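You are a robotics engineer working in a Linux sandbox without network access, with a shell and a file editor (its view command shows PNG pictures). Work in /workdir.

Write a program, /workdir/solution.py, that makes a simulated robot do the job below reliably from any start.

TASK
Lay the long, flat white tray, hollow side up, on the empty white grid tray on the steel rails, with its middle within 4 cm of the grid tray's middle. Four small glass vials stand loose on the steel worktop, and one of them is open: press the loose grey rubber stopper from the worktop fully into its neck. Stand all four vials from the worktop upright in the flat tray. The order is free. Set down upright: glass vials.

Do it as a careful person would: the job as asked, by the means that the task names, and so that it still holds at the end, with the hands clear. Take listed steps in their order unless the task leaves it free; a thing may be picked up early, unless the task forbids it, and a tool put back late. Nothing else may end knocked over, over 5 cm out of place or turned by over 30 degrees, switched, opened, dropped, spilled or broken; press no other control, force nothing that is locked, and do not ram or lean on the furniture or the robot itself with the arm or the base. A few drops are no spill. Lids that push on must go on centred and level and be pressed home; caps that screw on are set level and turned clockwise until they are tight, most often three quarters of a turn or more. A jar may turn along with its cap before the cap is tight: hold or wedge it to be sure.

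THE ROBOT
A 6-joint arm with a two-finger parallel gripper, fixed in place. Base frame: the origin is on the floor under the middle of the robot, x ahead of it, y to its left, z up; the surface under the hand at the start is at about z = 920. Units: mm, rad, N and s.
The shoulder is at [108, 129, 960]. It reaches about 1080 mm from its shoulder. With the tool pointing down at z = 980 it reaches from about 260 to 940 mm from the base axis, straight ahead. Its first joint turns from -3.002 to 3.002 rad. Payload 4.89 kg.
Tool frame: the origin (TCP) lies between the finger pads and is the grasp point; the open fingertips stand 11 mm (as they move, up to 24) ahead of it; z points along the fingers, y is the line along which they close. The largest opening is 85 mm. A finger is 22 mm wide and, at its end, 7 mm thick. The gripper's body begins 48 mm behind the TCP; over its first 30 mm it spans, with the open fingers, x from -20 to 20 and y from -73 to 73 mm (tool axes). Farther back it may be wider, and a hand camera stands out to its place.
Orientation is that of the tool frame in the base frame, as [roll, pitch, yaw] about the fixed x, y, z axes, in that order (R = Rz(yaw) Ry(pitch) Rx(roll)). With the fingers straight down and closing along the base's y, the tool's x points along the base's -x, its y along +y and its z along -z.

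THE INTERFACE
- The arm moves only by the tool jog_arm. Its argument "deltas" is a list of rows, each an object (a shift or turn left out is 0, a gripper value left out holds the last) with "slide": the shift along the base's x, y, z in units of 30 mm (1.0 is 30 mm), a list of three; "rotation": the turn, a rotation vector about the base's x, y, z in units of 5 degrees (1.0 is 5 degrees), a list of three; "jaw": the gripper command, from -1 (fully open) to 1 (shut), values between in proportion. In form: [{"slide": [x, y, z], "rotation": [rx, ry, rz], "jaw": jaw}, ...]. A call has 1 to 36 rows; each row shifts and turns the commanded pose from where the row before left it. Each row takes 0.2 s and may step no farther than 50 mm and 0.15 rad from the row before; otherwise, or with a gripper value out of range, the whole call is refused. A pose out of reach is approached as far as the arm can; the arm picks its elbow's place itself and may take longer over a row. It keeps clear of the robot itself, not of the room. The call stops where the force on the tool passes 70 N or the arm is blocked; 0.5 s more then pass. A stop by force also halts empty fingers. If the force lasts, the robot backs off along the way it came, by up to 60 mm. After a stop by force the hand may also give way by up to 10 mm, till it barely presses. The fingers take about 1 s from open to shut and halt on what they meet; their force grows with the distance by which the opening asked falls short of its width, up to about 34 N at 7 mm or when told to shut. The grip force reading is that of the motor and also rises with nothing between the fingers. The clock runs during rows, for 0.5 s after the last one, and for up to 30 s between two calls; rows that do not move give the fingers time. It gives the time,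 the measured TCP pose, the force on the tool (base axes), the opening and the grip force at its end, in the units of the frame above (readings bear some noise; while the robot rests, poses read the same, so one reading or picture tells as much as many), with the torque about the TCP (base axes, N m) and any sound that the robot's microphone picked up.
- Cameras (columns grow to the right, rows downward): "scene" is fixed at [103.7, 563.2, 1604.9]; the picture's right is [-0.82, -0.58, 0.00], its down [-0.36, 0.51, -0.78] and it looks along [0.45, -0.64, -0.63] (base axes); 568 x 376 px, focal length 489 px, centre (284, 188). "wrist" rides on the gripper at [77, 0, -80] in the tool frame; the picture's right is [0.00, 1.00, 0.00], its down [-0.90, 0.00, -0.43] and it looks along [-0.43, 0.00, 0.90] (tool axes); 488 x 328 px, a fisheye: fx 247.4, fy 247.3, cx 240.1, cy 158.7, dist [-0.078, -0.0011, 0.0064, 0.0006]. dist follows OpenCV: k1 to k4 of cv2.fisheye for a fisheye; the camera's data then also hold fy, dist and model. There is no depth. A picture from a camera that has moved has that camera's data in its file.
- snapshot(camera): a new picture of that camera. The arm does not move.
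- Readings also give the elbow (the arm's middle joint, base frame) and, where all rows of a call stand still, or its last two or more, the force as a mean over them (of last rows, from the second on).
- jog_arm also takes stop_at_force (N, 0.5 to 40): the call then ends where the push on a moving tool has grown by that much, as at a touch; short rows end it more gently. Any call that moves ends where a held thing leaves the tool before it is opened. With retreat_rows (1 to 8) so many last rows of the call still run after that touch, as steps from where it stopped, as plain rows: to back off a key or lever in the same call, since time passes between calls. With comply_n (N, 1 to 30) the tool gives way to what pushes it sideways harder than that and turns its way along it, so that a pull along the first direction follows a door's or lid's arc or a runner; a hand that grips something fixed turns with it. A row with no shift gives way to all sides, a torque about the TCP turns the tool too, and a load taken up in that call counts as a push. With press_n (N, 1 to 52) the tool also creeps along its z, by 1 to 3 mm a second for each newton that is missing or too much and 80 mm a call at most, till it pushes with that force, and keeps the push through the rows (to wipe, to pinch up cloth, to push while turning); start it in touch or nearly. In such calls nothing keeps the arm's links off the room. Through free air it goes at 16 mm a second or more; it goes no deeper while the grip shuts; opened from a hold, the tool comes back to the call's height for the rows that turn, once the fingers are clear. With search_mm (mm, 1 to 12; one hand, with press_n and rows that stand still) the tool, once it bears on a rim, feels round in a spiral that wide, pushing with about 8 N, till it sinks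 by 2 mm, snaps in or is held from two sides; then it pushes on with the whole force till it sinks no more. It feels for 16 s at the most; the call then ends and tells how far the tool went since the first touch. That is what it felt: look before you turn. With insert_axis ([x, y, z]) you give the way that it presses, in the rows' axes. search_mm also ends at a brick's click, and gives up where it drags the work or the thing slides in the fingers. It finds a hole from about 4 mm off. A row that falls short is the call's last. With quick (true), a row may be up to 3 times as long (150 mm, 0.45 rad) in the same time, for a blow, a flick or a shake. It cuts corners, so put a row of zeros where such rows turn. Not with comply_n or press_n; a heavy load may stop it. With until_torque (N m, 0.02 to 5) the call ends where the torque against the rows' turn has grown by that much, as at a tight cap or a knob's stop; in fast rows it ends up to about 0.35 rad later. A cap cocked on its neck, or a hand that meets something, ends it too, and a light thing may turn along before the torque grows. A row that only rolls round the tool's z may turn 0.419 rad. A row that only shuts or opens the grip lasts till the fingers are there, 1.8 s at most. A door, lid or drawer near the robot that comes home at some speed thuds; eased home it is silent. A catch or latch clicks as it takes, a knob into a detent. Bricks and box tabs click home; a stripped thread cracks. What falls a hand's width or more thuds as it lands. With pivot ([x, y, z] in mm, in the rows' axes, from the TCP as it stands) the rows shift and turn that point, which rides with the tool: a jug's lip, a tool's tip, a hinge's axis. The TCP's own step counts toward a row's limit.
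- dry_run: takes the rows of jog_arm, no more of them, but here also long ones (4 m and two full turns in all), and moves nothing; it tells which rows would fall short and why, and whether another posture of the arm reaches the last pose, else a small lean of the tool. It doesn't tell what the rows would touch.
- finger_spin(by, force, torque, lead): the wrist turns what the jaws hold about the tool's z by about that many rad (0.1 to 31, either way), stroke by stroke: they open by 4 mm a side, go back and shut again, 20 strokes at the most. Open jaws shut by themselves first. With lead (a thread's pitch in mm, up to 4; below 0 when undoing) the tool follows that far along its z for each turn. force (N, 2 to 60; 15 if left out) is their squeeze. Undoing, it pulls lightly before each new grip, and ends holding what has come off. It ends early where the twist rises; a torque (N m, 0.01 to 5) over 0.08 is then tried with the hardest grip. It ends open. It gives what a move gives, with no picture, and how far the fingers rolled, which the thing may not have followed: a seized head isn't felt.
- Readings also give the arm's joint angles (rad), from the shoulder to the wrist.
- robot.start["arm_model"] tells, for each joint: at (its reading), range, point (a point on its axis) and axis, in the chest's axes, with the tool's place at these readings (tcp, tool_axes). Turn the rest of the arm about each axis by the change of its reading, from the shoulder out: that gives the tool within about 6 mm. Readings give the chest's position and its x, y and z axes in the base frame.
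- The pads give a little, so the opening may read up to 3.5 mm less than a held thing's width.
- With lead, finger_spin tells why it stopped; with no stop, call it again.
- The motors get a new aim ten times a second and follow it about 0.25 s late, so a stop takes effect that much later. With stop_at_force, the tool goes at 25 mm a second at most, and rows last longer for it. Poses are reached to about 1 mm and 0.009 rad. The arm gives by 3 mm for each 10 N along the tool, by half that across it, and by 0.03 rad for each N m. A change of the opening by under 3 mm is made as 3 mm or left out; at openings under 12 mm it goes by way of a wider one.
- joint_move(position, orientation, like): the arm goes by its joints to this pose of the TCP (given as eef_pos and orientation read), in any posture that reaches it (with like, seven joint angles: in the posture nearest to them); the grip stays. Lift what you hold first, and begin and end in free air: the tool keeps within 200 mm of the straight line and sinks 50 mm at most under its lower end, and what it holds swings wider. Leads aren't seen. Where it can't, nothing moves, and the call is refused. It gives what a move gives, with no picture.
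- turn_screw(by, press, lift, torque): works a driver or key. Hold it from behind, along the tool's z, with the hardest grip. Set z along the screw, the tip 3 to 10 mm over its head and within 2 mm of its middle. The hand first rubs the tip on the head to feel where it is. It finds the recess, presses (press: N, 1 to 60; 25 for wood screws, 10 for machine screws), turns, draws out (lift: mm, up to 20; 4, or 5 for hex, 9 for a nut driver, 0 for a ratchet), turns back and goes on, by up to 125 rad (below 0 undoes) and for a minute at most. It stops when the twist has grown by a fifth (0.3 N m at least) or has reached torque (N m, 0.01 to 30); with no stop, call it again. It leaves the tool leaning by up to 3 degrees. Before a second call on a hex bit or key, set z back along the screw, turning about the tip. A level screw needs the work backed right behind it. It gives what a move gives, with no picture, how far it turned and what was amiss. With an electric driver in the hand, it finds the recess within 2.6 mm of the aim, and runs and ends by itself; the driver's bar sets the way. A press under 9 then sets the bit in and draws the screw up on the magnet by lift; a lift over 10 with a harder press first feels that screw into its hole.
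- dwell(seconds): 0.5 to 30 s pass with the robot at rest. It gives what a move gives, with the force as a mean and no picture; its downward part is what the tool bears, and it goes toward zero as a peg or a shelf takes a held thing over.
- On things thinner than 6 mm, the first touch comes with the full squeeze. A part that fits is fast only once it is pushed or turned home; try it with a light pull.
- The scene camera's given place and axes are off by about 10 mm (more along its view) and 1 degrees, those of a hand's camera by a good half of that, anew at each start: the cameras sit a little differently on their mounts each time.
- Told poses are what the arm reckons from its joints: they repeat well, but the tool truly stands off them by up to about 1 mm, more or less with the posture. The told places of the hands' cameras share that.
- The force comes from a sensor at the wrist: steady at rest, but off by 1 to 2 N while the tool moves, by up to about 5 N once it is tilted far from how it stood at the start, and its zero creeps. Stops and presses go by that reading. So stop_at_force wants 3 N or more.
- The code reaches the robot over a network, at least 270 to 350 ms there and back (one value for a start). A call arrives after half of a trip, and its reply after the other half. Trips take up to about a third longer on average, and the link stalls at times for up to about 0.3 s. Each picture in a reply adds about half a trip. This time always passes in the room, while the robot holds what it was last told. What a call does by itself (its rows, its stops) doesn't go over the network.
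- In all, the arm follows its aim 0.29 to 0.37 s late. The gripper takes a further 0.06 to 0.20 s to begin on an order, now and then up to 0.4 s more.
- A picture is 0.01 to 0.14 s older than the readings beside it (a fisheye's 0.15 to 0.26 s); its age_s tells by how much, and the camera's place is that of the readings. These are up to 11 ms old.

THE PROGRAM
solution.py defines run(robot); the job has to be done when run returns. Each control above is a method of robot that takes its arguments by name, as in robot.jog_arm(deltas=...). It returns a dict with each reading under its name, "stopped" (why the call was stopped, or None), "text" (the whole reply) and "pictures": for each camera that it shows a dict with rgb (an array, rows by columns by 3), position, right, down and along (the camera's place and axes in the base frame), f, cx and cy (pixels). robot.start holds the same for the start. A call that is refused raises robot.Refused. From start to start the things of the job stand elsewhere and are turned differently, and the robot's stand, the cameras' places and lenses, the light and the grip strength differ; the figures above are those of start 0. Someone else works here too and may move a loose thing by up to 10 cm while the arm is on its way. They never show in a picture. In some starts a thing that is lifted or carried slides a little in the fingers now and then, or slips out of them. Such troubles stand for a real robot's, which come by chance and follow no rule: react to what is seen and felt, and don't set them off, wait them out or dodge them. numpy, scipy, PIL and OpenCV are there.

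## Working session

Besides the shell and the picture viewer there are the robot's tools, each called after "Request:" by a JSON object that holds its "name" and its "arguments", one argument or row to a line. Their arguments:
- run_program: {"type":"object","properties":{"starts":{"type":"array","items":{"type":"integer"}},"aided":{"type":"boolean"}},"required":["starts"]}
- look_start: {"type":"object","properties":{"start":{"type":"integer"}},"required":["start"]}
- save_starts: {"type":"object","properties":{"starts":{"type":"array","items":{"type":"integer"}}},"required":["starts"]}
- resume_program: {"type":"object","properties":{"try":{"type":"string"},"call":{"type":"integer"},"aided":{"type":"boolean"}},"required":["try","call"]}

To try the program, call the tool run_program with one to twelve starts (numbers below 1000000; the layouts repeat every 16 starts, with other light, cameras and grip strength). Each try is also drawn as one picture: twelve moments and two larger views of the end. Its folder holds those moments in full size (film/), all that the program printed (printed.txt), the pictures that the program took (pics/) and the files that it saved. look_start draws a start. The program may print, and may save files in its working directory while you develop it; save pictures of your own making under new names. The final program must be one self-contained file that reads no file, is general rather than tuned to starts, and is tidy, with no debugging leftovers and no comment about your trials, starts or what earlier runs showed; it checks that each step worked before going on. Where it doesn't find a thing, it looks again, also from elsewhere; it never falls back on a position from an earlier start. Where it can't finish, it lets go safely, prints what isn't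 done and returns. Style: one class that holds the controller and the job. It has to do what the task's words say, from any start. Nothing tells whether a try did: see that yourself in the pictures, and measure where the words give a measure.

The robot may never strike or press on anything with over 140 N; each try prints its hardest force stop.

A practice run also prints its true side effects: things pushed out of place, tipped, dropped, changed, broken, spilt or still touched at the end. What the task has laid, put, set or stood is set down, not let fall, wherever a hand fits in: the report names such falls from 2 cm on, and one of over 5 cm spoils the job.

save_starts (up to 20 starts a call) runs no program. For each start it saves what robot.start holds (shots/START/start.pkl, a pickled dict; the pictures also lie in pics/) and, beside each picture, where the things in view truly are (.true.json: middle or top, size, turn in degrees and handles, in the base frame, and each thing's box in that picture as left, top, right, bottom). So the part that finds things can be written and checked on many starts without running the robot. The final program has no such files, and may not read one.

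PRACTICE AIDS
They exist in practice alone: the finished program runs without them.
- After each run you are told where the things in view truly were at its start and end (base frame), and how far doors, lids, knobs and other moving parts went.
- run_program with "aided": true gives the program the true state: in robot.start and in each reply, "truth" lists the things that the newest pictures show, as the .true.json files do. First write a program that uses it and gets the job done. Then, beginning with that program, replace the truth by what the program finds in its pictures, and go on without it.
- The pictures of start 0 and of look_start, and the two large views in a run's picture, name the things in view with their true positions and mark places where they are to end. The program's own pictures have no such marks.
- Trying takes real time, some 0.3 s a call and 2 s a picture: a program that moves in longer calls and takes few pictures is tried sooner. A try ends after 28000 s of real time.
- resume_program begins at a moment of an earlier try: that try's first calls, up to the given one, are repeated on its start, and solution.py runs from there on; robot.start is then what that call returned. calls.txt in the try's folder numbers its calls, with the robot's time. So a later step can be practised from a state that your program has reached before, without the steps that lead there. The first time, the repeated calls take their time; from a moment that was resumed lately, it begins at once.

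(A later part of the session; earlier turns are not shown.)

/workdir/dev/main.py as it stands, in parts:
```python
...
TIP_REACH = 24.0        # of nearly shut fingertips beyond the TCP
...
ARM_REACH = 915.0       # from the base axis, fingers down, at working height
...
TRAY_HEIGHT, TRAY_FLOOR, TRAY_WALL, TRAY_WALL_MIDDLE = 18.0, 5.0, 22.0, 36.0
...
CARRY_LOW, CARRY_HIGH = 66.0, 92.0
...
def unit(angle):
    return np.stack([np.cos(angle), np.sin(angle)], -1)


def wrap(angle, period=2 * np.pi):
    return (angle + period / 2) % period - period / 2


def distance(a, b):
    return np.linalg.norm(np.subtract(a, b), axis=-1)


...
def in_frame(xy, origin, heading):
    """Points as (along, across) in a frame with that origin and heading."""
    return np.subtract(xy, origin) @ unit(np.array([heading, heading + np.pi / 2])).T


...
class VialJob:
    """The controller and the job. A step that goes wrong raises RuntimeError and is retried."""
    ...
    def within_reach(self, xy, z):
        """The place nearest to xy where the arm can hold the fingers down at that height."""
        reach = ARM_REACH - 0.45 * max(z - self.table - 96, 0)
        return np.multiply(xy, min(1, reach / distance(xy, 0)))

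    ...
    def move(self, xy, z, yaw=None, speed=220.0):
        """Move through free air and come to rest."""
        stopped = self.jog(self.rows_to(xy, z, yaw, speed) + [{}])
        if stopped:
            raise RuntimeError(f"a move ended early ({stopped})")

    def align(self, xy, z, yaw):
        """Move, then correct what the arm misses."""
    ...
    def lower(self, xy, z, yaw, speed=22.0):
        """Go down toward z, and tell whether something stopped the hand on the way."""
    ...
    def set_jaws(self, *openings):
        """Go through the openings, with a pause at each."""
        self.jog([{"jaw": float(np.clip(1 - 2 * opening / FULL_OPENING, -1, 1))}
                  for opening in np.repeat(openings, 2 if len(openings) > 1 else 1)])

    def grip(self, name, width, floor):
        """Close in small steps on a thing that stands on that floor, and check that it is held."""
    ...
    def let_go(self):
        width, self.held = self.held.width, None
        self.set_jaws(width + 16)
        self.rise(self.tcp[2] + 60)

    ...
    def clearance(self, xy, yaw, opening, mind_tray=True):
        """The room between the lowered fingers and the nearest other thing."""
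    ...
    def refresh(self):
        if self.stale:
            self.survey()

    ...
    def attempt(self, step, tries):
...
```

Request:
{"name": "run_program", "arguments": {
  "starts": [44,41,37,49]
}}

```text
start 44: the program ran to its end; ended at 481 s after 228 calls; force stops 0; side effects: none; picture: runs/019_start44/film.png
truly, at the start (base frame, mm): flat white tray middle [520.0, -307.0, 929.0], turned 170.0 degrees; central grid tray top top [866.0, -126.0, 948.0], turned -90.0 degrees; glass vial middle [641.0, -85.0, 944.0], turned 16.0 degrees; flat tray well top [520.0, -307.0, 925.0], turned 170.0 degrees; stoppered vial middle [600.0, -497.0, 944.0], turned -90.0 degrees; stoppered vial middle [480.0, -507.0, 944.0], turned -90.0 degrees; stoppered vial middle [580.0, 113.0, 944.0], turned -90.0 degrees; rubber stopper middle [480.0, -507.0, 966.0], turned -90.0 degrees; rubber stopper middle [600.0, -497.0, 966.0], turned -90.0 degrees; infeed switch middle [578.0, -625.0, 991.0], turned to 0.0 degrees (shut 0.0, open 60.0); main switch middle [652.0, -625.0, 991.0], turned to 60.0 degrees (shut 0.0, open 60.0); rubber stopper middle [580.0, 113.0, 966.0], turned -90.0 degrees
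truly, at the end (base frame, mm): flat white tray middle [865.0, -126.0, 957.0], turned -180.0 degrees; central grid tray top top [867.0, -126.0, 948.0], turned -90.0 degrees; glass vial middle [904.0, -126.0, 977.0], turned 35.0 degrees; flat tray well top [865.0, -126.0, 953.0], turned -180.0 degrees; stoppered vial middle [793.0, -126.0, 977.0], turned -11.0 degrees; stoppered vial middle [829.0, -127.0, 977.0], turned 0.0 degrees; stoppered vial middle [867.0, -126.0, 977.0], turned -111.0 degrees; rubber stopper middle [867.0, -126.0, 999.0], turned -111.0 degrees; rubber stopper middle [829.0, -127.0, 999.0], turned 0.0 degrees; rubber stopper middle [904.0, -126.0, 999.0], turned -137.0 degrees; rubber stopper middle [793.0, -126.0, 999.0], turned -11.0 degrees; central grid tray middle [867.0, -126.0, 934.0], turned -90.0 degrees
truly, parts that move: infeed switch turns from 0 (shut) to 60 (open) degrees: 0 at the start, 0 to 0 on the way, 0 at the end; main switch turns from 0 (shut) to 60 (open) degrees: 60 at the start, 60 to 60 on the way, 60 at the end; lane stop peg slides from 0 (shut) to 25 (open) mm: 0 at the start, 0 to 0 on the way, 0 at the end; outfeed switch turns from 0 (shut) to 60 (open) degrees: 0 at the start, 0 to 0 on the way, 0 at the end; fill button slides from 0 (shut) to 4 (open) mm: -0 at the start, -0 to -0 on the way, -0 at the end; turntable switch turns from 0 (shut) to 60 (open) degrees: 0 at the start, 0 to 0 on the way, 0 at the end; reset button slides from 0 (shut) to 4 (open) mm: -0 at the start, -0 to -0 on the way, -0 at the end; doser plunger slides from 0 (shut) to 20 (open) mm: -0 at the start, -0 to -0 on the way, -0 at the end
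Done.

start 41: the program ran to its end; ended at 472 s after 205 calls; force stops 0; side effects: none; picture: runs/019_start41/film.png
truly, at the start (base frame, mm): flat white tray middle [519.0, -128.0, 929.0], turned -12.0 degrees; central grid tray top top [816.0, -76.0, 948.0], turned -90.0 degrees; glass vial middle [574.0, 26.0, 944.0], turned -150.0 degrees; flat tray well top [519.0, -128.0, 925.0], turned -12.0 degrees; stoppered vial middle [550.0, -300.0, 944.0], turned -90.0 degrees; stoppered vial middle [430.0, -310.0, 944.0], turned -90.0 degrees; stoppered vial middle [530.0, 310.0, 944.0], turned -90.0 degrees; rubber stopper middle [430.0, -310.0, 966.0], turned -90.0 degrees; rubber stopper middle [550.0, -300.0, 966.0], turned -90.0 degrees; infeed switch middle [528.0, -575.0, 991.0], turned to 0.0 degrees (shut 0.0, open 60.0); steel dish middle [380.0, -610.0, 929.0], turned -90.0 degrees; main switch middle [602.0, -575.0, 991.0], turned to 60.0 degrees (shut 0.0, open 60.0)
truly, at the end (base frame, mm): flat white tray middle [818.0, -76.0, 957.0], turned 0.0 degrees; central grid tray top top [817.0, -76.0, 948.0], turned -90.0 degrees; glass vial middle [874.0, -76.0, 977.0], turned -158.0 degrees; flat tray well top [818.0, -76.0, 953.0], turned 0.0 degrees; stoppered vial middle [838.0, -76.0, 977.0], turned -30.0 degrees; stoppered vial middle [801.0, -76.0, 977.0], turned -22.0 degrees; stoppered vial middle [764.0, -77.0, 977.0], turned -151.0 degrees; rubber stopper middle [801.0, -76.0, 999.0], turned -22.0 degrees; rubber stopper middle [838.0, -76.0, 999.0], turned -30.0 degrees; rubber stopper middle [764.0, -77.0, 999.0], turned -151.0 degrees; rubber stopper middle [874.0, -76.0, 999.0], turned -148.0 degrees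; central grid tray middle [817.0, -76.0, 934.0], turned -90.0 degrees
truly, parts that move: infeed switch turns from 0 (shut) to 60 (open) degrees: 0 at the start, 0 to 0 on the way, 0 at the end; main switch turns from 0 (shut) to 60 (open) degrees: 60 at the start, 60 to 60 on the way, 60 at the end; lane stop peg slides from 0 (shut) to 25 (open) mm: 0 at the start, 0 to 0 on the way, 0 at the end; outfeed switch turns from 0 (shut) to 60 (open) degrees: 0 at the start, 0 to 0 on the way, 0 at the end; turntable switch turns from 0 (shut) to 60 (open) degrees: 0 at the start, 0 to 0 on the way, 0 at the end; light switch turns from 0 (shut) to 60 (open) degrees: 60 at the start, 60 to 60 on the way, 60 at the end; emergency stop button slides from 0 (shut) to 8 (open) mm: 0 at the start, 0 to 0 on the way, 0 at the end; fill button slides from 0 (shut) to 4 (open) mm: -0 at the start, -0 to -0 on the way, -0 at the end
Done.

start 37: the program ran to its end; ended at 464 s after 196 calls; force stops 0; side effects: none; picture: runs/019_start37/film.png
truly, at the start (base frame, mm): flat white tray middle [523.0, 2.0, 929.0], turned -18.0 degrees; central grid tray top top [916.0, -176.0, 948.0], turned -90.0 degrees; glass vial middle [722.0, 433.0, 944.0], turned -52.0 degrees; flat tray well top [523.0, 2.0, 925.0], turned -18.0 degrees; stoppered vial middle [650.0, -301.0, 944.0], turned -90.0 degrees; stoppered vial middle [530.0, -311.0, 944.0], turned -90.0 degrees; stoppered vial middle [630.0, 309.0, 944.0], turned -90.0 degrees; rubber stopper middle [530.0, -311.0, 966.0], turned -90.0 degrees; rubber stopper middle [650.0, -301.0, 966.0], turned -90.0 degrees; steel dish middle [480.0, -611.0, 929.0], turned -90.0 degrees
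truly, at the end (base frame, mm): flat white tray middle [899.0, -174.0, 957.0], turned 0.0 degrees; central grid tray top top [917.0, -176.0, 948.0], turned -90.0 degrees; glass vial middle [789.0, -173.0, 977.0], turned -112.0 degrees; flat tray well top [899.0, -174.0, 953.0], turned 0.0 degrees; stoppered vial middle [898.0, -174.0, 977.0], turned -40.0 degrees; stoppered vial middle [862.0, -173.0, 977.0], turned -30.0 degrees; stoppered vial middle [826.0, -173.0, 977.0], turned -145.0 degrees; rubber stopper middle [862.0, -173.0, 999.0], turned -30.0 degrees; rubber stopper middle [826.0, -173.0, 999.0], turned -145.0 degrees; rubber stopper middle [898.0, -174.0, 999.0], turned -40.0 degrees; rubber stopper middle [789.0, -173.0, 999.0], turned -120.0 degrees; central grid tray middle [917.0, -176.0, 934.0], turned -90.0 degrees
truly, parts that move: lane stop peg slides from 0 (shut) to 25 (open) mm: 0 at the start, 0 to 0 on the way, 0 at the end; infeed switch turns from 0 (shut) to 60 (open) degrees: 0 at the start, 0 to 0 on the way, 0 at the end; outfeed switch turns from 0 (shut) to 60 (open) degrees: 0 at the start, 0 to 0 on the way, 0 at the end; fill button slides from 0 (shut) to 4 (open) mm: -0 at the start, -0 to -0 on the way, -0 at the end; turntable switch turns from 0 (shut) to 60 (open) degrees: 0 at the start, 0 to 0 on the way, 0 at the end; doser plunger slides from 0 (shut) to 20 (open) mm: -0 at the start, -0 to -0 on the way, -0 at the end; digital scale tare button slides from 0 (shut) to 2 (open) mm: -0 at the start, -0 to -0 on the way, -0 at the end; main switch turns from 0 (shut) to 60 (open) degrees: 60 at the start, 60 to 60 on the way, 60 at the end
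Done.

start 49: the program ran to its end; ended at 448 s after 196 calls; force stops 0; side effects: none; picture: runs/019_start49/film.png
truly, at the start (base frame, mm): flat white tray middle [450.0, -304.0, 929.0], turned 153.0 degrees; central grid tray top top [816.0, -176.0, 948.0], turned -90.0 degrees; glass vial middle [420.0, -92.0, 944.0], turned 95.0 degrees; flat tray well top [450.0, -304.0, 925.0], turned 153.0 degrees; stoppered vial middle [550.0, -444.0, 944.0], turned -90.0 degrees; stoppered vial middle [430.0, -454.0, 944.0], turned -90.0 degrees; stoppered vial middle [530.0, 166.0, 944.0], turned -90.0 degrees; rubber stopper middle [530.0, 166.0, 966.0], turned -90.0 degrees; central grid tray middle [816.0, -176.0, 934.0], turned -90.0 degrees; rubber stopper middle [420.0, 150.0, 925.0], turned -90.0 degrees; rubber stopper middle [550.0, -444.0, 966.0], turned -90.0 degrees; rubber stopper middle [430.0, -454.0, 966.0], turned -90.0 degrees
truly, at the end (base frame, mm): flat white tray middle [816.0, -176.0, 957.0], turned -180.0 degrees; central grid tray top top [816.0, -176.0, 948.0], turned -90.0 degrees; glass vial middle [837.0, -175.0, 977.0], turned 114.0 degrees; flat tray well top [816.0, -176.0, 953.0], turned -180.0 degrees; stoppered vial middle [873.0, -175.0, 977.0], turned -29.0 degrees; stoppered vial middle [801.0, -174.0, 977.0], turned 0.0 degrees; stoppered vial middle [765.0, -175.0, 977.0], turned -120.0 degrees; rubber stopper middle [801.0, -174.0, 999.0], turned 0.0 degrees; rubber stopper middle [837.0, -175.0, 999.0], turned -133.0 degrees; rubber stopper middle [765.0, -175.0, 999.0], turned -120.0 degrees; rubber stopper middle [873.0, -175.0, 999.0], turned -29.0 degrees; central grid tray middle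 [816.0, -176.0, 934.0], turned -90.0 degrees
truly, parts that move: lane stop peg slides from 0 (shut) to 25 (open) mm: 0 at the start, 0 to 0 on the way, 0 at the end; infeed switch turns from 0 (shut) to 60 (open) degrees: 0 at the start, 0 to 0 on the way, 0 at the end; main switch turns from 0 (shut) to 60 (open) degrees: 60 at the start, 60 to 60 on the way, 60 at the end; outfeed switch turns from 0 (shut) to 60 (open) degrees: 0 at the start, 0 to 0 on the way, 0 at the end; fill button slides from 0 (shut) to 4 (open) mm: -0 at the start, -0 to -0 on the way, -0 at the end; turntable switch turns from 0 (shut) to 60 (open) degrees: 0 at the start, 0 to 0 on the way, 0 at the end; reset button slides from 0 (shut) to 4 (open) mm: -0 at the start, -0 to -0 on the way, -0 at the end; doser plunger slides from 0 (shut) to 20 (open) mm: -0 at the start, -0 to -0 on the way, -0 at the end
Done.
```

```bash
cd /workdir && for r in runs/019_*; do echo == $r; grep -E 'STANDING|find_tray|PRINT|slide_tray' $r/trace.txt | sed -E 's/ floor=[0-9.]+//g; s/ slope=0.00//' | cut -c1-200; done; grep -B22 -A3 'slide_tray' runs/019_start44/trace.txt | cut -c1-200
```

```text
== runs/019_start37
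find_tray -> {xy=[524.0, 2.0] heading=-0.32 score=0.18}
find_tray -> None
find_tray -> None
find_tray -> {xy=[523.0, 2.0] heading=-0.32 score=0.36}
find_tray -> {xy=[899.0, -174.0] heading=0.00 score=0.37}
STANDING []
find_tray -> {xy=[939.0, -173.0] heading=0.01 score=0.07}
find_tray -> {xy=[899.0, -174.0] heading=0.00 score=0.30}
STANDING [{xy=[898.6, -173.6] score=0.89}]
find_tray -> {xy=[911.0, -173.0] heading=0.01 score=0.09}
find_tray -> {xy=[899.0, -174.0] heading=0.00 score=0.33}
STANDING [{xy=[862.0, -173.4] score=0.90} {xy=[898.6, -173.55] score=0.89}]
find_tray -> {xy=[899.0, -174.0] heading=0.00 score=0.09}
find_tray -> {xy=[899.0, -174.0] heading=0.00 score=0.27}
STANDING [{xy=[861.85, -173.55] score=0.90} {xy=[898.45, -173.7] score=0.89} {xy=[826.55, -173.3] score=0.89}]
find_tray -> {xy=[901.0, -174.0] heading=0.00 score=0.06}
find_tray -> {xy=[899.0, -174.0] heading=0.00 score=0.25}
STANDING [{xy=[789.85, -172.85] score=0.90} {xy=[862.0, -173.55] score=0.90} {xy=[898.6, -173.45] score=0.89} {xy=[826.55, -173.25] score=0.89}]
PRINT Done.
== runs/019_start41
find_tray -> {xy=[521.0, -128.0] heading=-0.20 score=0.19}
find_tray -> None
find_tray -> None
find_tray -> {xy=[520.0, -128.0] heading=-0.20 score=0.29}
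find_tray -> {xy=[819.0, -76.0] heading=0.00 score=0.33}
STANDING []
find_tray -> {xy=[714.0, -75.0] heading=-0.01 score=0.06}
find_tray -> {xy=[819.0, -76.0] heading=0.00 score=0.33}
STANDING [{xy=[875.0, -76.3] score=0.88}]
find_tray -> {xy=[881.0, -76.0] heading=-0.01 score=0.07}
find_tray -> {xy=[819.0, -76.0] heading=0.00 score=0.31}
STANDING [{xy=[838.75, -76.0] score=0.89} {xy=[874.85, -76.3] score=0.88}]
find_tray -> {xy=[843.0, -76.0] heading=-0.01 score=0.07}
find_tray -> {xy=[819.0, -76.0] heading=0.00 score=0.28}
STANDING [{xy=[801.1, -76.45] score=0.89} {xy=[838.85, -76.0] score=0.89} {xy=[874.85, -76.3] score=0.88}]
find_tray -> {xy=[818.0, -75.0] heading=0.00 score=0.09}
find_tray -> {xy=[819.0, -76.0] heading=0.00 score=0.26}
STANDING [{xy=[801.0, -76.45] score=0.90} {xy=[838.7, -76.0] score=0.89} {xy=[875.0, -76.4] score=0.88} {xy=[764.0, -76.7] score=0.87}]
PRINT Done.
== runs/019_start44
find_tray -> {xy=[522.0, -307.0] heading=-0.17 score=0.23}
find_tray -> None
find_tray -> None
find_tray -> {xy=[521.0, -307.0] heading=-0.17 score=0.32}
find_tray -> {xy=[867.0, -126.0] heading=0.00 score=0.38}
STANDING []
find_tray -> {xy=[954.0, -128.0] heading=-0.02 score=0.06}
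find_tray -> {xy=[866.0, -126.0] heading=0.00 score=0.33}
STANDING [{xy=[904.15, -126.0] score=0.89}]
find_tray -> {xy=[917.0, -128.0] heading=-0.02 score=0.06}
find_tray -> {xy=[867.0, -126.0] heading=0.00 score=0.32}
STANDING [{xy=[867.6, -126.3] score=0.90} {xy=[904.15, -125.85] score=0.89}]
find_tray -> {xy=[870.0, -127.0] heading=-0.01 score=0.07}
find_tray -> {xy=[867.0, -126.0] heading=0.00 score=0.31}
STANDING [{xy=[829.3, -126.7] score=0.90} {xy=[867.45, -126.15] score=0.90} {xy=[904.15, -125.85] score=0.89}]
find_tray -> {xy=[866.0, -126.0] heading=0.00 score=0.08}
find_tray -> {xy=[867.0, -126.0] heading=0.00 score=0.28}
STANDING [{xy=[793.7, -126.45] score=0.90} {xy=[829.45, -127.0] score=0.90} {xy=[867.7, -126.3] score=0.90} {xy=[904.45, -125.7] score=0.89}]
PRINT Done.
== runs/019_start49
find_tray -> {xy=[450.0, -303.0] heading=-0.46 score=0.24}
find_tray -> None
find_tray -> None
find_tray -> {xy=[450.0, -303.0] heading=-0.46 score=0.29}
find_tray -> {xy=[816.0, -175.0] heading=0.00 score=0.38}
STANDING []
find_tray -> {xy=[734.0, -174.0] heading=-0.01 score=0.07}
find_tray -> {xy=[817.0, -175.0] heading=0.00 score=0.35}
STANDING [{xy=[873.15, -174.25] score=0.89}]
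find_tray -> {xy=[883.0, -175.0] heading=0.00 score=0.07}
find_tray -> {xy=[817.0, -175.0] heading=0.00 score=0.34}
STANDING [{xy=[837.0, -173.85] score=0.90} {xy=[873.0, -174.45] score=0.89}]
find_tray -> {xy=[845.0, -175.0] heading=0.00 score=0.07}
find_tray -> {xy=[817.0, -175.0] heading=0.00 score=0.31}
STANDING [{xy=[801.15, -173.7] score=0.90} {xy=[837.15, -173.85] score=0.89} {xy=[873.0, -174.4] score=0.89}]
find_tray -> {xy=[817.0, -175.0] heading=0.00 score=0.10}
find_tray -> {xy=[817.0, -175.0] heading=0.00 score=0.28}
STANDING [{xy=[801.15, -173.85] score=0.90} {xy=[837.15, -174.15] score=0.90} {xy=[765.7, -173.85] score=0.89} {xy=[873.15, -174.55] score=0.89}]
PRINT Done.
```

```bash
cd /workdir && grep -v '^  #' runs/019_start44/trace.txt | sed -E 's/ floor=[0-9.]+//g; s/ slope=0.00//' | cut -c1-250 | head -48; cat dev/exp_drop.py
```

```text
MOUNT [-4.49, -0.95, 6.47] [-0.29, 0.31, 0.0] table 920.0
find_grid -> {xy=[866.0, -126.0] heading=0.00 score=0.24}
find_tray -> {xy=[522.0, -307.0] heading=-0.17 score=0.23}
find_tray -> None
find_tray -> None
SURVEY vials [{xy=[580.75, 112.8] score=0.89 stoppered=True} {xy=[641.95, -85.15] score=0.70 stoppered=False} {xy=[480.55, -507.2] score=0.58 stoppered=True}] stoppers [{xy=[470.15, 199.45] score=0.84}] tray {xy=[522.0, -307.0] heading=-0.17 score=0.
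    locate n1 w14 d[-0.9, 0.3] s0.71
inspect -> {xy=[641.1, -84.85] score=0.70 stoppered=False yaw=-0.35}
next_vial -> {xy=[641.1, -84.85] score=0.70 stoppered=False yaw=-0.35}
    locate n1 w14 d[0.1, -0.1] s0.75
inspect -> {xy=[470.3, 199.35] score=0.84 yaw=0.87}
    locate n1 w2 d[-0.7, -0.4] s0.60
grip -> None
pick_stopper -> None
    locate n1 w14 d[-0.3, 0.3] s0.70
inspect -> {xy=[640.8, -84.55] score=0.70 stoppered=False yaw=-0.35}
next_vial -> {xy=[640.8, -84.55] score=0.70 stoppered=False yaw=-0.35}
    locate n2 w8 d[1.0, -0.3] s0.78
stopper_offset -> [0.7, -0.26]
insert_stopper -> None
    locate n1 w14 d[0.9, -0.4] s0.74
inspect -> {xy=[642.65, -85.25] score=0.70 stoppered=False yaw=-0.35}
press_stopper -> None
    locate n1 w14 d[-1.4, -0.2] s0.75
inspect -> {xy=[641.25, -85.4] score=0.70 stoppered=True yaw=-0.35}
find_tray -> {xy=[521.0, -307.0] heading=-0.17 score=0.32}
grip -> None
pick_tray -> 1
touch_down -> None
find_grid -> {xy=[868.0, -126.0] heading=0.00 score=0.23}
find_tray -> {xy=[867.0, -126.0] heading=0.00 score=0.38}
STANDING []
lay_tray -> None
free_slot -> [905.89, -126.0]
    locate n1 w14 d[0.5, -0.2] s0.74
inspect -> {xy=[641.7, -85.55] score=0.70 stoppered=True yaw=-0.35}
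next_vial -> {xy=[641.7, -85.55] score=0.70 stoppered=True yaw=-0.35}
    locate n1 w2 d[-0.1, 0.3] s0.72
grip -> None
pick_vial -> None
touch_down -> None
find_tray -> {xy=[954.0, -128.0] heading=-0.02 score=0.06}
stand_vial -> None
find_grid -> {xy=[868.0, -126.0] heading=0.00 score=0.21}
find_tray -> {xy=[866.0, -126.0] heading=0.00 score=0.33}
STANDING [{xy=[904.15, -126.0] score=0.89}]
free_slot -> [867.88, -126.0]
    locate n1 w14 d[-0.1, 0.4] s0.75


def run(robot):
    job = VialJob(robot)
    real = job.carry
    state = {"n": 0}
    shares = [0.48, 0.15]
    def carry(xy, foot, yaw, speed=150.0):
        if job.held.name == "flat tray" and speed == 120.0 and state["n"] < len(shares):
            s = shares[state["n"]]
            state["n"] += 1
            real(job.tcp[:2] + s * (xy - job.tcp[:2]), foot, job.attitude[0] + s * (yaw - job.attitude[0]), speed)
            job.set_jaws(30.0)
            job.set_jaws(14.0)
        real(xy, foot, yaw, speed)
    job.carry = carry
    print(job.attempt(job.lay_tray, 6))
```

```bash
cd /workdir && cat > dev/exp_shift.py <<'E'


def run(robot):
    job = VialJob(robot)
    rng = np.random.default_rng(int(abs(robot.start["eef_pos"][1]) * 10))
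    done = set()
    real = job.next_vial
    def displace():
        tray = job.tray
        while True:
            shift = rng.uniform(40, 95) * unit(rng.uniform(0, 6.28)); turn = np.radians(rng.uniform(-14, 14))
            yaw, z = wrap(tray.heading, np.pi), tray.floor + TRAY_FLOOR + 3 + TIP_REACH
            locs = [(a, s * TRAY_WALL_MIDDLE) for a in sorted(range(-115, 116, 5), key=abs) for s in (1, -1)]
            pairs = [(tray.xy + in_frame(l, 0, -yaw), tray.xy + shift + in_frame(l, 0, -yaw - turn)) for l in locs]
            free = [(a, b) for a, b in pairs if max(distance(a, 0), distance(b, 0)) < ARM_REACH and job.clearance(a, yaw, 40.0, mind_tray=False) > 11]
            if free and (np.abs(tray.xy + shift - job.grid.xy) < 85).all():
                break
        a, b = free[0]
        over = job.table + CARRY_HIGH + TIP_REACH
        job.set_jaws(40.0)
        job.align(job.within_reach(a, over), over, yaw)
        job.lower(a, z + 20, yaw); job.lower(a, z, yaw)
        job.grip("flat tray", TRAY_WALL + 2, tray.floor)
        job.move(a, z + 2, yaw)
        job.move(b, z + 2, yaw + turn, speed=22.0)
        job.move(b, z, yaw + turn)
        job.let_go()
        print("DISPLACED", len(job.standing), "by", shift.round(), round(np.degrees(turn)), "to", (tray.xy + shift).round())
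    def next_vial(stoppered):
        if stoppered and len(job.standing) not in done:
            done.add(len(job.standing))
            job.refresh()
            displace()
        return real(stoppered)
    job.next_vial = next_vial
    job.run()
    displace()
    print(job.attempt(job.check_tray, 2), len(job.standing))
E
cat dev/main.py dev/trace.py dev/exp_shift.py > solution.py
```

```text
(no output)
```

Request:
{"name": "run_program", "arguments": {
  "starts": [37,41,45,2],
  "aided": true
}}

```text
start 37: the simulator could not run this start; take another

start 41: the program ran to its end; ended at 1350 s after 581 calls; force stops 0; side effects: none; picture: runs/020_start41/film.png
truly, at the start (base frame, mm): flat white tray middle [519.0, -128.0, 929.0], turned -12.0 degrees; central grid tray top top [816.0, -76.0, 948.0], turned -90.0 degrees; glass vial middle [574.0, 26.0, 944.0], turned -150.0 degrees; flat tray well top [519.0, -128.0, 925.0], turned -12.0 degrees; stoppered vial middle [550.0, -300.0, 944.0], turned -90.0 degrees; stoppered vial middle [430.0, -310.0, 944.0], turned -90.0 degrees; stoppered vial middle [530.0, 310.0, 944.0], turned -90.0 degrees; rubber stopper middle [430.0, -310.0, 966.0], turned -90.0 degrees; rubber stopper middle [550.0, -300.0, 966.0], turned -90.0 degrees; infeed switch middle [528.0, -575.0, 991.0], turned to 0.0 degrees (shut 0.0, open 60.0); steel dish middle [380.0, -610.0, 929.0], turned -90.0 degrees; main switch middle [602.0, -575.0, 991.0], turned to 60.0 degrees (shut 0.0, open 60.0)
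truly, at the end (base frame, mm): flat white tray middle [816.0, -77.0, 957.0], turned 16.0 degrees; central grid tray top top [817.0, -76.0, 948.0], turned -90.0 degrees; glass vial middle [872.0, -61.0, 977.0], turned -135.0 degrees; flat tray well top [816.0, -77.0, 953.0], turned 16.0 degrees; stoppered vial middle [839.0, -72.0, 977.0], turned -16.0 degrees; stoppered vial middle [802.0, -82.0, 977.0], turned -6.0 degrees; stoppered vial middle [767.0, -92.0, 977.0], turned -141.0 degrees; rubber stopper middle [802.0, -82.0, 999.0], turned -6.0 degrees; rubber stopper middle [839.0, -72.0, 999.0], turned -16.0 degrees; rubber stopper middle [767.0, -92.0, 999.0], turned -141.0 degrees; rubber stopper middle [872.0, -61.0, 999.0], turned -127.0 degrees; central grid tray middle [817.0, -76.0, 934.0], turned -90.0 degrees
truly, parts that move: infeed switch turns from 0 (shut) to 60 (open) degrees: 0 at the start, 0 to 0 on the way, 0 at the end; main switch turns from 0 (shut) to 60 (open) degrees: 60 at the start, 60 to 60 on the way, 60 at the end; lane stop peg slides from 0 (shut) to 25 (open) mm: 0 at the start, 0 to 0 on the way, 0 at the end; outfeed switch turns from 0 (shut) to 60 (open) degrees: 0 at the start, 0 to 0 on the way, 0 at the end; turntable switch turns from 0 (shut) to 60 (open) degrees: 0 at the start, 0 to 0 on the way, 0 at the end; light switch turns from 0 (shut) to 60 (open) degrees: 60 at the start, 60 to 60 on the way, 60 at the end; emergency stop button slides from 0 (shut) to 8 (open) mm: 0 at the start, 0 to 0 on the way, 0 at the end; fill button slides from 0 (shut) to 4 (open) mm: -0 at the start, -0 to -0 on the way, -0 at the end
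DISPLACED 0 by [41. 28.] -9 to [859. -49.]
Trouble: the flat tray's well isn't under the vial.
DISPLACED 1 by [-29.  65.] 10 to [789. -11.]
Trouble: nothing bore the vial.
DISPLACED 2 by [ 51. -31.] 12 to [ 869. -107.]
Trouble: something is in the way under the vial.
DISPLACED 3 by [-55. -20.] -2 to [764. -96.]
Trouble: something is in the way under the vial.
Done.
DISPLACED 4 by [ 42. -56.] 6 to [ 860. -132.]
True 4

start 45: the program ran to its end; ended at 1627 s after 734 calls; force stops 0; side effects: none; picture: runs/020_start45/film.png
truly, at the start (base frame, mm): flat white tray middle [475.0, -21.0, 929.0], turned -174.0 degrees; central grid tray top top [816.0, -126.0, 948.0], turned -90.0 degrees; glass vial middle [523.0, 223.0, 944.0], turned 39.0 degrees; flat tray well top [475.0, -21.0, 925.0], turned -174.0 degrees; stoppered vial middle [550.0, -207.0, 944.0], turned -90.0 degrees; stoppered vial middle [430.0, -217.0, 944.0], turned -90.0 degrees; stoppered vial middle [530.0, 403.0, 944.0], turned -90.0 degrees; rubber stopper middle [530.0, 403.0, 966.0], turned -90.0 degrees; rubber stopper middle [420.0, 200.0, 925.0], turned -90.0 degrees
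truly, at the end (base frame, mm): flat white tray middle [816.0, -130.0, 957.0], turned 164.0 degrees; central grid tray top top [816.0, -130.0, 948.0], turned -92.0 degrees; glass vial middle [799.0, -126.0, 977.0], turned -39.0 degrees; flat tray well top [816.0, -130.0, 953.0], turned 164.0 degrees; stoppered vial middle [870.0, -145.0, 977.0], turned -65.0 degrees; stoppered vial middle [834.0, -137.0, 977.0], turned -56.0 degrees; stoppered vial middle [754.0, -183.0, 972.0], turned -140.0 degrees; rubber stopper middle [834.0, -137.0, 999.0], turned -56.0 degrees; rubber stopper middle [799.0, -126.0, 999.0], turned -163.0 degrees; rubber stopper middle [870.0, -145.0, 999.0], turned -65.0 degrees; rubber stopper middle [754.0, -183.0, 994.0], turned -140.0 degrees; central grid tray middle [816.0, -130.0, 934.0], turned -92.0 degrees
truly, parts that move: lane stop peg slides from 0 (shut) to 25 (open) mm: 0 at the start, 0 to 0 on the way, 0 at the end; doser plunger slides from 0 (shut) to 20 (open) mm: -0 at the start, -0 to -0 on the way, -0 at the end; infeed switch turns from 0 (shut) to 60 (open) degrees: 0 at the start, 0 to 0 on the way, 0 at the end; main switch turns from 0 (shut) to 60 (open) degrees: 60 at the start, 60 to 60 on the way, 60 at the end; outfeed switch turns from 0 (shut) to 60 (open) degrees: 0 at the start, 0 to 0 on the way, 0 at the end; fill button slides from 0 (shut) to 4 (open) mm: -0 at the start, -0 to -0 on the way, -0 at the end; turntable switch turns from 0 (shut) to 60 (open) degrees: 0 at the start, 0 to 0 on the way, 0 at the end; reset button slides from 0 (shut) to 4 (open) mm: -0 at the start, -0 to -0 on the way, -0 at the end
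Trouble: the flat tray slipped out of the fingers.
DISPLACED 0 by [29. 35.] 14 to [843. -92.]
Trouble: something is in the way under the vial.
Trouble: the flat tray slipped out of the fingers.
DISPLACED 1 by [-35.  59.] -6 to [785. -73.]
Trouble: the vial slipped out of the fingers.
DISPLACED 2 by [ 70. -49.] 1 to [ 888. -177.]
Trouble: the flat tray's well isn't under the vial.
DISPLACED 3 by [61. 47.] -14 to [880. -80.]
Trouble: a vial isn't standing in the tray.
Trouble: the vial isn't where it was seen.
Trouble: no stoppered vial was found.
Trouble: the vial isn't where it was seen.
Not done: not all vials stand in the flat tray.
DISPLACED 3 by [-1. 45.] -13 to [817. -82.]
True 3

start 2: the program ran to its end; ended at 1321 s after 580 calls; force stops 0; side effects: none; picture: runs/020_start2/film.png
truly, at the start (base frame, mm): flat white tray middle [522.0, 144.0, 929.0], turned 95.0 degrees; central grid tray top top [816.0, -126.0, 948.0], turned -90.0 degrees; glass vial middle [623.0, 445.0, 944.0], turned 124.0 degrees; flat tray well top [522.0, 144.0, 925.0], turned 95.0 degrees; stoppered vial middle [550.0, -155.0, 944.0], turned -90.0 degrees; stoppered vial middle [430.0, -165.0, 944.0], turned -90.0 degrees; stoppered vial middle [530.0, 455.0, 944.0], turned -90.0 degrees; rubber stopper middle [530.0, 455.0, 966.0], turned -90.0 degrees; rubber stopper middle [420.0, 200.0, 925.0], turned -90.0 degrees; doser plunger middle [575.0, 750.0, 1138.0], slid to -0.0 (shut 0.0, open 20.0)
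truly, at the end (base frame, mm): flat white tray middle [817.0, -124.0, 957.0], turned -175.0 degrees; central grid tray top top [816.0, -126.0, 948.0], turned -90.0 degrees; glass vial middle [801.0, -124.0, 977.0], turned 59.0 degrees; flat tray well top [817.0, -124.0, 953.0], turned -175.0 degrees; stoppered vial middle [875.0, -118.0, 977.0], turned -57.0 degrees; stoppered vial middle [839.0, -121.0, 977.0], turned -46.0 degrees; stoppered vial middle [764.0, -126.0, 977.0], turned -165.0 degrees; rubber stopper middle [801.0, -124.0, 999.0], turned -132.0 degrees; rubber stopper middle [839.0, -121.0, 999.0], turned -46.0 degrees; rubber stopper middle [764.0, -126.0, 999.0], turned -165.0 degrees; rubber stopper middle [875.0, -118.0, 999.0], turned -57.0 degrees; central grid tray middle [816.0, -126.0, 934.0], turned -90.0 degrees
truly, parts that move: doser plunger slides from 0 (shut) to 20 (open) mm: -0 at the start, -0 to -0 on the way, -0 at the end; lane stop peg slides from 0 (shut) to 25 (open) mm: 0 at the start, 0 to 0 on the way, 0 at the end; infeed switch turns from 0 (shut) to 60 (open) degrees: 0 at the start, 0 to 0 on the way, 0 at the end; main switch turns from 0 (shut) to 60 (open) degrees: 60 at the start, 60 to 60 on the way, 60 at the end; outfeed switch turns from 0 (shut) to 60 (open) degrees: 0 at the start, 0 to 0 on the way, 0 at the end; fill button slides from 0 (shut) to 4 (open) mm: -0 at the start, -0 to -0 on the way, -0 at the end; turntable switch turns from 0 (shut) to 60 (open) degrees: 0 at the start, 0 to 0 on the way, 0 at the end; reset button slides from 0 (shut) to 4 (open) mm: -0 at the start, -0 to -0 on the way, -0 at the end
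DISPLACED 0 by [-53. -42.] 12 to [ 768. -167.]
Trouble: the flat tray's well isn't under the vial.
DISPLACED 1 by [ 51. -28.] -11 to [ 868. -153.]
Trouble: something is in the way under the vial.
DISPLACED 2 by [-66.   6.] 11 to [ 753. -117.]
Trouble: something is in the way under the vial.
DISPLACED 3 by [-24. -55.] -5 to [ 795. -178.]
Trouble: something is in the way under the vial.
Done.
DISPLACED 4 by [-38. -16.] -2 to [ 779. -142.]
True 4
```

```bash
cd /workdir && grep -n -B12 -A3 'slipped out' runs/020_start45/trace.txt | sed -E 's/ floor=[0-9.]+//g; s/ slope=0.00//' | cut -c1-210; echo ......; grep -n -A48 'DISPLACED 3 by \[61' runs/020_start45/trace.txt | sed -E 's/ floor=[0-9.]+//g; s/ slope=0.00//' | cut -c1-200 | tail -32
```

```text
116-  #90 t188 [476.0, -22.7, 1099.8] att[5.0, -0.0, 0.0] F[0.4, 0.3, -0.8] M[-0.04, 0.06, -0.01] w44.4 g0.0   
117-  #91 t190 [472.4, 13.7, 1029.5] att[5.0, -0.0, 0.0] F[0.0, 0.0, 0.2] M[0.0, 0.0, 0.0] w44.4 g0.1   
118-  #92 t192 [472.4, 13.8, 978.9] att[5.0, -0.0, 0.0] F[-0.3, -0.7, -0.1] M[0.1, -0.05, 0.01] w44.4 g0.1   
119-  #93 t195 [473.0, 14.3, 946.4] att[5.0, 0.0, -0.0] F[0.4, -0.4, 0.5] M[0.07, 0.0, 0.0] w44.4 g0.1 {'stop_at_force': 4.0} stopped in row 13: the force on the tool changed by as much as was asked; the comman
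120-  #94 t197 [472.9, 14.2, 946.4] att[5.0, 0.0, -0.0] F[-0.2, 0.1, 0.8] M[-0.01, -0.06, 0.01] w44.4 g0.1 {'stop_at_force': 4.0} stopped in row 3: the force on the tool changed by as much as was asked; the com
121-  #95 t198 [472.9, 13.7, 948.5] att[5.0, -0.0, 0.0] F[-0.2, -0.1, -0.1] M[0.01, -0.04, -0.02] w44.4 g0.0   
122-  #96 t202 [472.4, 13.5, 949.6] att[5.0, -0.0, 0.0] F[0.5, 0.3, -0.4] M[-0.01, -0.14, 0.01] w21.6 g29.4   
123-grip -> None
124-  #97 t205 [472.2, 13.9, 959.3] att[6.0, 0.0, 0.0] F[-0.5, -0.3, -3.1] M[0.15, -0.05, -0.02] w21.6 g30.1   
125-pick_tray -> 1
126-  #98 t208 [472.1, 14.3, 1015.9] att[6.0, -0.0, 0.0] F[0.0, -0.3, -3.5] M[0.15, -0.01, -0.02] w21.6 g30.0   
127-  #99 t211 [752.3, -71.6, 1015.8] att[1.0, 0.0, -0.0] F[-0.4, -0.6, 1.2] M[0.08, -0.08, 0.01] w13.1 g0.1  stopped in row 14: the held thing left the tool; the commanded pose is now the measured on 
128:PRINT Trouble: the flat tray slipped out of the fingers.
129-  #100 t213 [752.5, -71.7, 1059.3] att[1.0, 0.0, -0.0] F[-0.4, -0.3, -0.7] M[0.05, -0.05, -0.02] w13.1 g0.1   
130-recover -> None
131-  #101 t216 [752.3, -71.6, 1154.6] att[1.0, -0.0, 0.0] F[-0.8, 0.1, -0.1] M[-0.02, -0.11, -0.01] w13.1 g0.0   
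--
271-STANDING []
272-  #214 t470 [818.2, -156.0, 1119.9] att[-80.0, -0.0, -0.0] F[-0.9, -0.1, 0.2] M[0.01, -0.16, 0.0] w40.5 g0.0   
273-  #215 t475 [834.2, -58.4, 1035.9] att[17.0, 0.0, -0.0] F[-0.7, -0.9, 0.5] M[0.11, -0.12, 0.0] w40.5 g0.2   
274-  #216 t476 [834.1, -58.6, 1035.9] att[17.0, 0.0, 0.0] F[-1.3, -1.1, -0.2] M[0.15, -0.2, -0.01] w40.5 g0.1   
275-  #217 t478 [832.4, -58.6, 1035.7] att[17.0, -0.0, -0.0] F[-0.7, -0.6, -0.8] M[0.09, -0.13, 0.0] w40.5 g0.1   
276-  #218 t479 [833.8, -58.5, 1035.7] att[17.0, 0.0, -0.0] F[-0.4, -0.2, -0.2] M[0.04, -0.07, -0.01] w40.5 g0.1   
277-  #219 t482 [833.8, -58.1, 999.8] att[17.0, 0.0, -0.0] F[-0.8, 0.0, -0.3] M[-0.02, -0.11, 0.02] w40.5 g0.0 {'stop_at_force': 4.0}  
278-  #220 t485 [833.3, -58.8, 979.5] att[17.0, -0.0, 0.0] F[-0.6, 0.4, -0.4] M[-0.06, -0.09, 0.0] w40.5 g0.0 {'stop_at_force': 4.0}  
279-  #221 t488 [833.3, -58.6, 979.8] att[17.0, -0.0, 0.0] F[-0.5, -0.5, 0.3] M[0.11, 0.05, -0.08] w21.6 g29.4   
280-grip -> None
281-  #222 t489 [833.2, -58.6, 980.1] att[17.0, -0.0, 0.0] F[-0.9, -0.4, -0.8] M[0.23, -0.2, 0.03] w21.6 g29.7 {'stop_at_force': 15.0}  
282-  #223 t493 [807.2, -91.9, 983.8] att[17.0, 0.0, -0.0] F[-0.6, -0.3, 0.0] M[0.03, -0.1, -0.01] w13.1 g0.0 {'stop_at_force': 15.0} stopped in row 12: the held thing left the tool; the commanded pose is now t
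283:PRINT Trouble: the flat tray slipped out of the fingers.
284-  #224 t496 [807.0, -91.7, 1059.8] att[17.0, -0.0, -0.0] F[-1.0, -0.7, -0.6] M[0.09, -0.16, -0.02] w13.1 g0.0   
285-recover -> None
286-  #225 t499 [807.1, -91.5, 1154.6] att[17.0, -0.0, -0.0] F[-0.5, -0.7, -0.3] M[0.11, -0.08, -0.02] w13.1 g0.0   
--
380-    locate n1 w14 d[0.0, 0.3] s0.75
381-inspect -> {xy=[524.85, 222.1] score=0.89 stoppered=True yaw=0.87}
382-next_vial -> {xy=[524.85, 222.1] score=0.89 stoppered=True yaw=0.87}
383-  #295 t659 [524.2, 221.7, 1059.7] att[50.0, -0.0, 0.0] F[-1.2, -0.4, -0.8] M[0.07, -0.19, -0.01] w44.9 g0.1   
384-  #296 t661 [525.2, 222.2, 1003.7] att[50.0, -0.0, 0.0] F[-0.3, 0.1, -0.6] M[-0.02, -0.07, 0.01] w44.9 g0.1   
385-  #297 picture
386-    locate n1 w2 d[-0.4, 0.2] s0.72
387-  #298 t666 [525.1, 222.2, 956.2] att[50.0, 0.0, 0.0] F[-0.7, -0.5, -0.4] M[0.06, -0.11, 0.01] w44.9 g0.1 {'stop_at_force': 4.0}  
388-  #299 t670 [525.0, 222.2, 956.3] att[50.0, 0.0, 0.0] F[-0.3, 0.4, -0.6] M[-0.05, -0.05, 0.01] w22.8 g22.8   
389-grip -> None
390-pick_vial -> None
391-  #300 t672 [525.0, 221.9, 1016.3] att[50.0, 0.0, -0.0] F[-0.5, -0.2, -1.1] M[0.03, -0.08, -0.01] w16.1 g0.0  stopped in row 7: the held thing left the tool; the commanded pose is now the measured one 
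392:PRINT Trouble: the vial slipped out of the fingers.
393-  #301 t674 [524.8, 222.3, 1059.7] att[50.0, 0.0, -0.0] F[-0.6, 0.1, -0.6] M[-0.02, -0.11, -0.02] w16.1 g0.1   
394-recover -> None
395-  #302 t677 [524.6, 222.1, 1154.3] att[50.0, 0.0, 0.0] F[-0.9, -0.4, -0.8] M[0.05, -0.15, 0.0] w16.1 g0.0   
......
663-  #502 t1151 [766.3, -138.0, 1048.7] att[11.0, -0.0, -1.0] F[-0.6, 0.2, -0.8] M[-0.02, -0.09, 0.0] w21.6 g21.4   
664-  #503 t1157 [765.7, -137.7, 989.8] att[11.0, -0.0, 0.0] F[-1.0, -0.9, 0.6] M[0.09, -0.18, 0.0] w21.6 g21.8 {'stop_at_force': 4.0} stopped in row 24: the force on the tool changed by as much as wa
665-  #504 t1158 [765.7, -137.6, 989.8] att[11.0, -0.0, 0.0] F[-0.8, -0.8, 0.7] M[0.08, -0.16, -0.01] w21.6 g21.4 {'stop_at_force': 4.0} stopped in row 3: the force on the tool changed by as much as w
666-touch_down -> None
667-  #505 picture
668-find_tray -> {xy=[846.0, -145.0] heading=0.00 score=0.05}
669-  #506 t1162 [765.7, -137.6, 989.8] att[11.0, -0.0, 0.0] F[-1.1, -0.5, 0.1] M[0.07, -0.15, 0.0] w40.7 g0.2   
670-  #507 t1164 [765.8, -137.3, 1049.7] att[11.0, -0.0, -0.0] F[-0.3, -0.3, 0.1] M[0.05, -0.05, -0.02] w40.7 g0.2   
671-stand_vial -> None
672-  #508 t1166 [765.8, -137.3, 1049.7] att[11.0, -0.0, -0.0] F[-0.3, -0.5, -0.3] M[0.07, -0.06, -0.01] w85.1 g0.1   
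673-  #509 t1170 [818.2, -96.8, 1119.7] att[80.0, 0.0, -0.0] F[-1.4, -0.1, -0.5] M[0.0, -0.22, -0.03] w85.1 g0.1   
674-  #510 picture
675-  #511 t1174 [777.7, -126.6, 1119.2] att[0.0, 0.0, -0.0] F[-0.4, 0.3, -0.7] M[-0.04, -0.07, 0.0] w85.1 g0.0   
676-  #512 picture
677-  #513 t1178 [817.9, -155.7, 1119.5] att[-80.0, -0.0, 0.0] F[-0.1, 0.0, -0.9] M[0.0, -0.03, -0.01] w85.1 g0.0   
678-  #514 picture
679-find_grid -> {xy=[818.0, -126.0] heading=0.00 score=0.19}
680-find_tray -> {xy=[881.0, -81.0] heading=-0.05 score=0.27}
681-STANDING [{xy=[863.6, -81.0] score=0.86} {xy=[899.55, -84.0] score=0.85} {xy=[936.3, -84.15] score=0.82}]
682-  #515 t1182 [817.9, -155.6, 1119.5] att[-80.0, -0.0, 0.0] F[-0.4, 0.0, -0.8] M[0.0, -0.06, 0.0] w40.0 g0.0   
683-  #516 t1186 [827.9, -42.8, 1036.3] att[-3.0, 0.0, -0.0] F[-0.8, 0.0, -0.2] M[-0.01, -0.14, 0.0] w40.0 g0.2   
684-  #517 t1188 [828.3, -42.2, 1035.5] att[-3.0, 0.0, 0.0] F[-1.1, -0.5, -0.5] M[0.08, -0.19, 0.0] w40.0 g0.0   
685-  #518 t1191 [828.5, -42.2, 999.8] att[-3.0, -0.0, -0.0] F[-0.2, -0.7, 0.1] M[0.09, -0.05, 0.01] w40.0 g0.0 {'stop_at_force': 4.0}  
686-  #519 t1193 [827.9, -41.7, 979.5] att[-3.0, -0.0, 0.0] F[-0.4, 0.2, 0.3] M[-0.03, -0.07, 0.0] w40.0 g0.0 {'stop_at_force': 4.0}  
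687-  #520 t1198 [827.5, -42.5, 980.1] att[-3.0, -0.0, 0.0] F[-1.8, -0.3, -0.4] M[-0.05, -0.27, -0.07] w21.6 g29.3   
688-grip -> None
689-  #521 t1199 [828.2, -41.8, 980.2] att[-3.0, -0.0, 0.0] F[-0.9, -0.6, -2.2] M[0.13, -0.13, -0.07] w21.6 g29.6 {'stop_at_force': 15.0}  
690-  #522 t1204 [764.8, -86.6, 983.1] att[-3.0, 0.0, -0.0] F[-0.3, 0.7, -2.1] M[-0.02, -0.15, 0.06] w21.6 g29.5 {'stop_at_force': 15.0}  
691-  #523 t1205 [765.0, -87.4, 980.0] att[-3.0, -0.0, -0.0] F[0.0, -0.1, -1.1] M[0.05, -0.31, 0.06] w21.6 g28.9 {'stop_at_force': 15.0}  
692-  #524 t1207 [765.4, -87.4, 979.4] att[-3.0, 0.0, 0.0] F[-1.3, -0.6, -0.1] M[0.1, -0.21, 0.0] w40.0 g0.0   
693-  #525 t1210 [765.1, -87.2, 1039.4] att[-3.0, 0.0, 0.0] F[-0.5, -0.4, -0.4] M[0.06, -0.09, -0.02] w40.0 g0.0   
694-slide_tray -> None
```

```bash
cd /workdir && ls runs/020_start37 2>/dev/null; tail -5 runs/020_start37/trace.txt 2>/dev/null | cut -c1-200; for r in runs/020_*; do echo == $r; grep -A3 'touch_down' $r/trace.txt | grep find_tray | cut -c1-120; done
```

```text
pics
printed.txt
solution.py
trace.txt
  #590 picture
find_grid -> {xy=[916.0, -176.0] floor=947.50 slope=0.00 heading=0.00 score=0.12}
find_tray -> {xy=[898.0, -173.0] floor=947.50 slope=0.00 heading=0.06 score=0.20}
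STANDING [{xy=[787.0, -179.85] floor=952.50 score=0.90} {xy=[861.3, -176.55] floor=952.50 score=0.90} {xy=[897.15, -172.55] floor=952.50 score=0.89} {xy=[824.7, -177.85] floor=952.50 score=0.89}]
PRINT Done.
== runs/020_start2
find_tray -> {xy=[725.0, -175.0] floor=947.60 slope=0.00 heading=0.21 score=0.06}
find_tray -> {xy=[920.0, -103.0] floor=947.60 slope=0.00 heading=0.21 score=0.07}
find_tray -> {xy=[888.0, -122.0] floor=947.60 slope=0.00 heading=0.02 score=0.07}
find_tray -> {xy=[849.0, -116.0] floor=947.60 slope=0.00 heading=0.22 score=0.06}
find_tray -> {xy=[817.0, -125.0] floor=947.60 slope=0.00 heading=0.12 score=0.08}
== runs/020_start37
find_tray -> {xy=[826.0, -124.0] floor=947.50 slope=0.00 heading=-1.58 score=0.05}
find_tray -> {xy=[939.0, -172.0] floor=947.50 slope=0.00 heading=0.01 score=0.07}
find_tray -> {xy=[942.0, -110.0] floor=947.50 slope=0.00 heading=0.00 score=0.04}
find_tray -> {xy=[897.0, -172.0] floor=947.50 slope=0.00 heading=0.10 score=0.08}
find_tray -> {xy=[900.0, -176.0] floor=947.50 slope=0.00 heading=0.12 score=0.08}
find_tray -> {xy=[900.0, -174.0] floor=947.50 slope=0.00 heading=0.05 score=0.05}
== runs/020_start41
find_tray -> {xy=[706.0, -25.0] floor=948.40 slope=0.00 heading=-0.16 score=0.05}
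find_tray -> {xy=[916.0, -91.0] floor=948.40 slope=0.00 heading=-0.16 score=0.06}
find_tray -> {xy=[882.0, -74.0] floor=948.40 slope=0.00 heading=0.02 score=0.07}
find_tray -> {xy=[845.0, -69.0] floor=948.40 slope=0.00 heading=0.24 score=0.06}
find_tray -> {xy=[817.0, -76.0] floor=948.40 slope=0.00 heading=0.19 score=0.08}
== runs/020_start45
find_tray -> {xy=[920.0, -101.0] floor=947.60 slope=0.00 heading=0.30 score=0.06}
find_tray -> {xy=[884.0, -116.0] floor=947.60 slope=0.00 heading=0.17 score=0.07}
find_tray -> {xy=[888.0, -177.0] floor=947.60 slope=0.00 heading=0.22 score=0.06}
find_tray -> {xy=[849.0, -121.0] floor=947.60 slope=0.00 heading=0.19 score=0.07}
find_tray -> {xy=[846.0, -145.0] floor=947.60 slope=0.00 heading=0.00 score=0.05}
```

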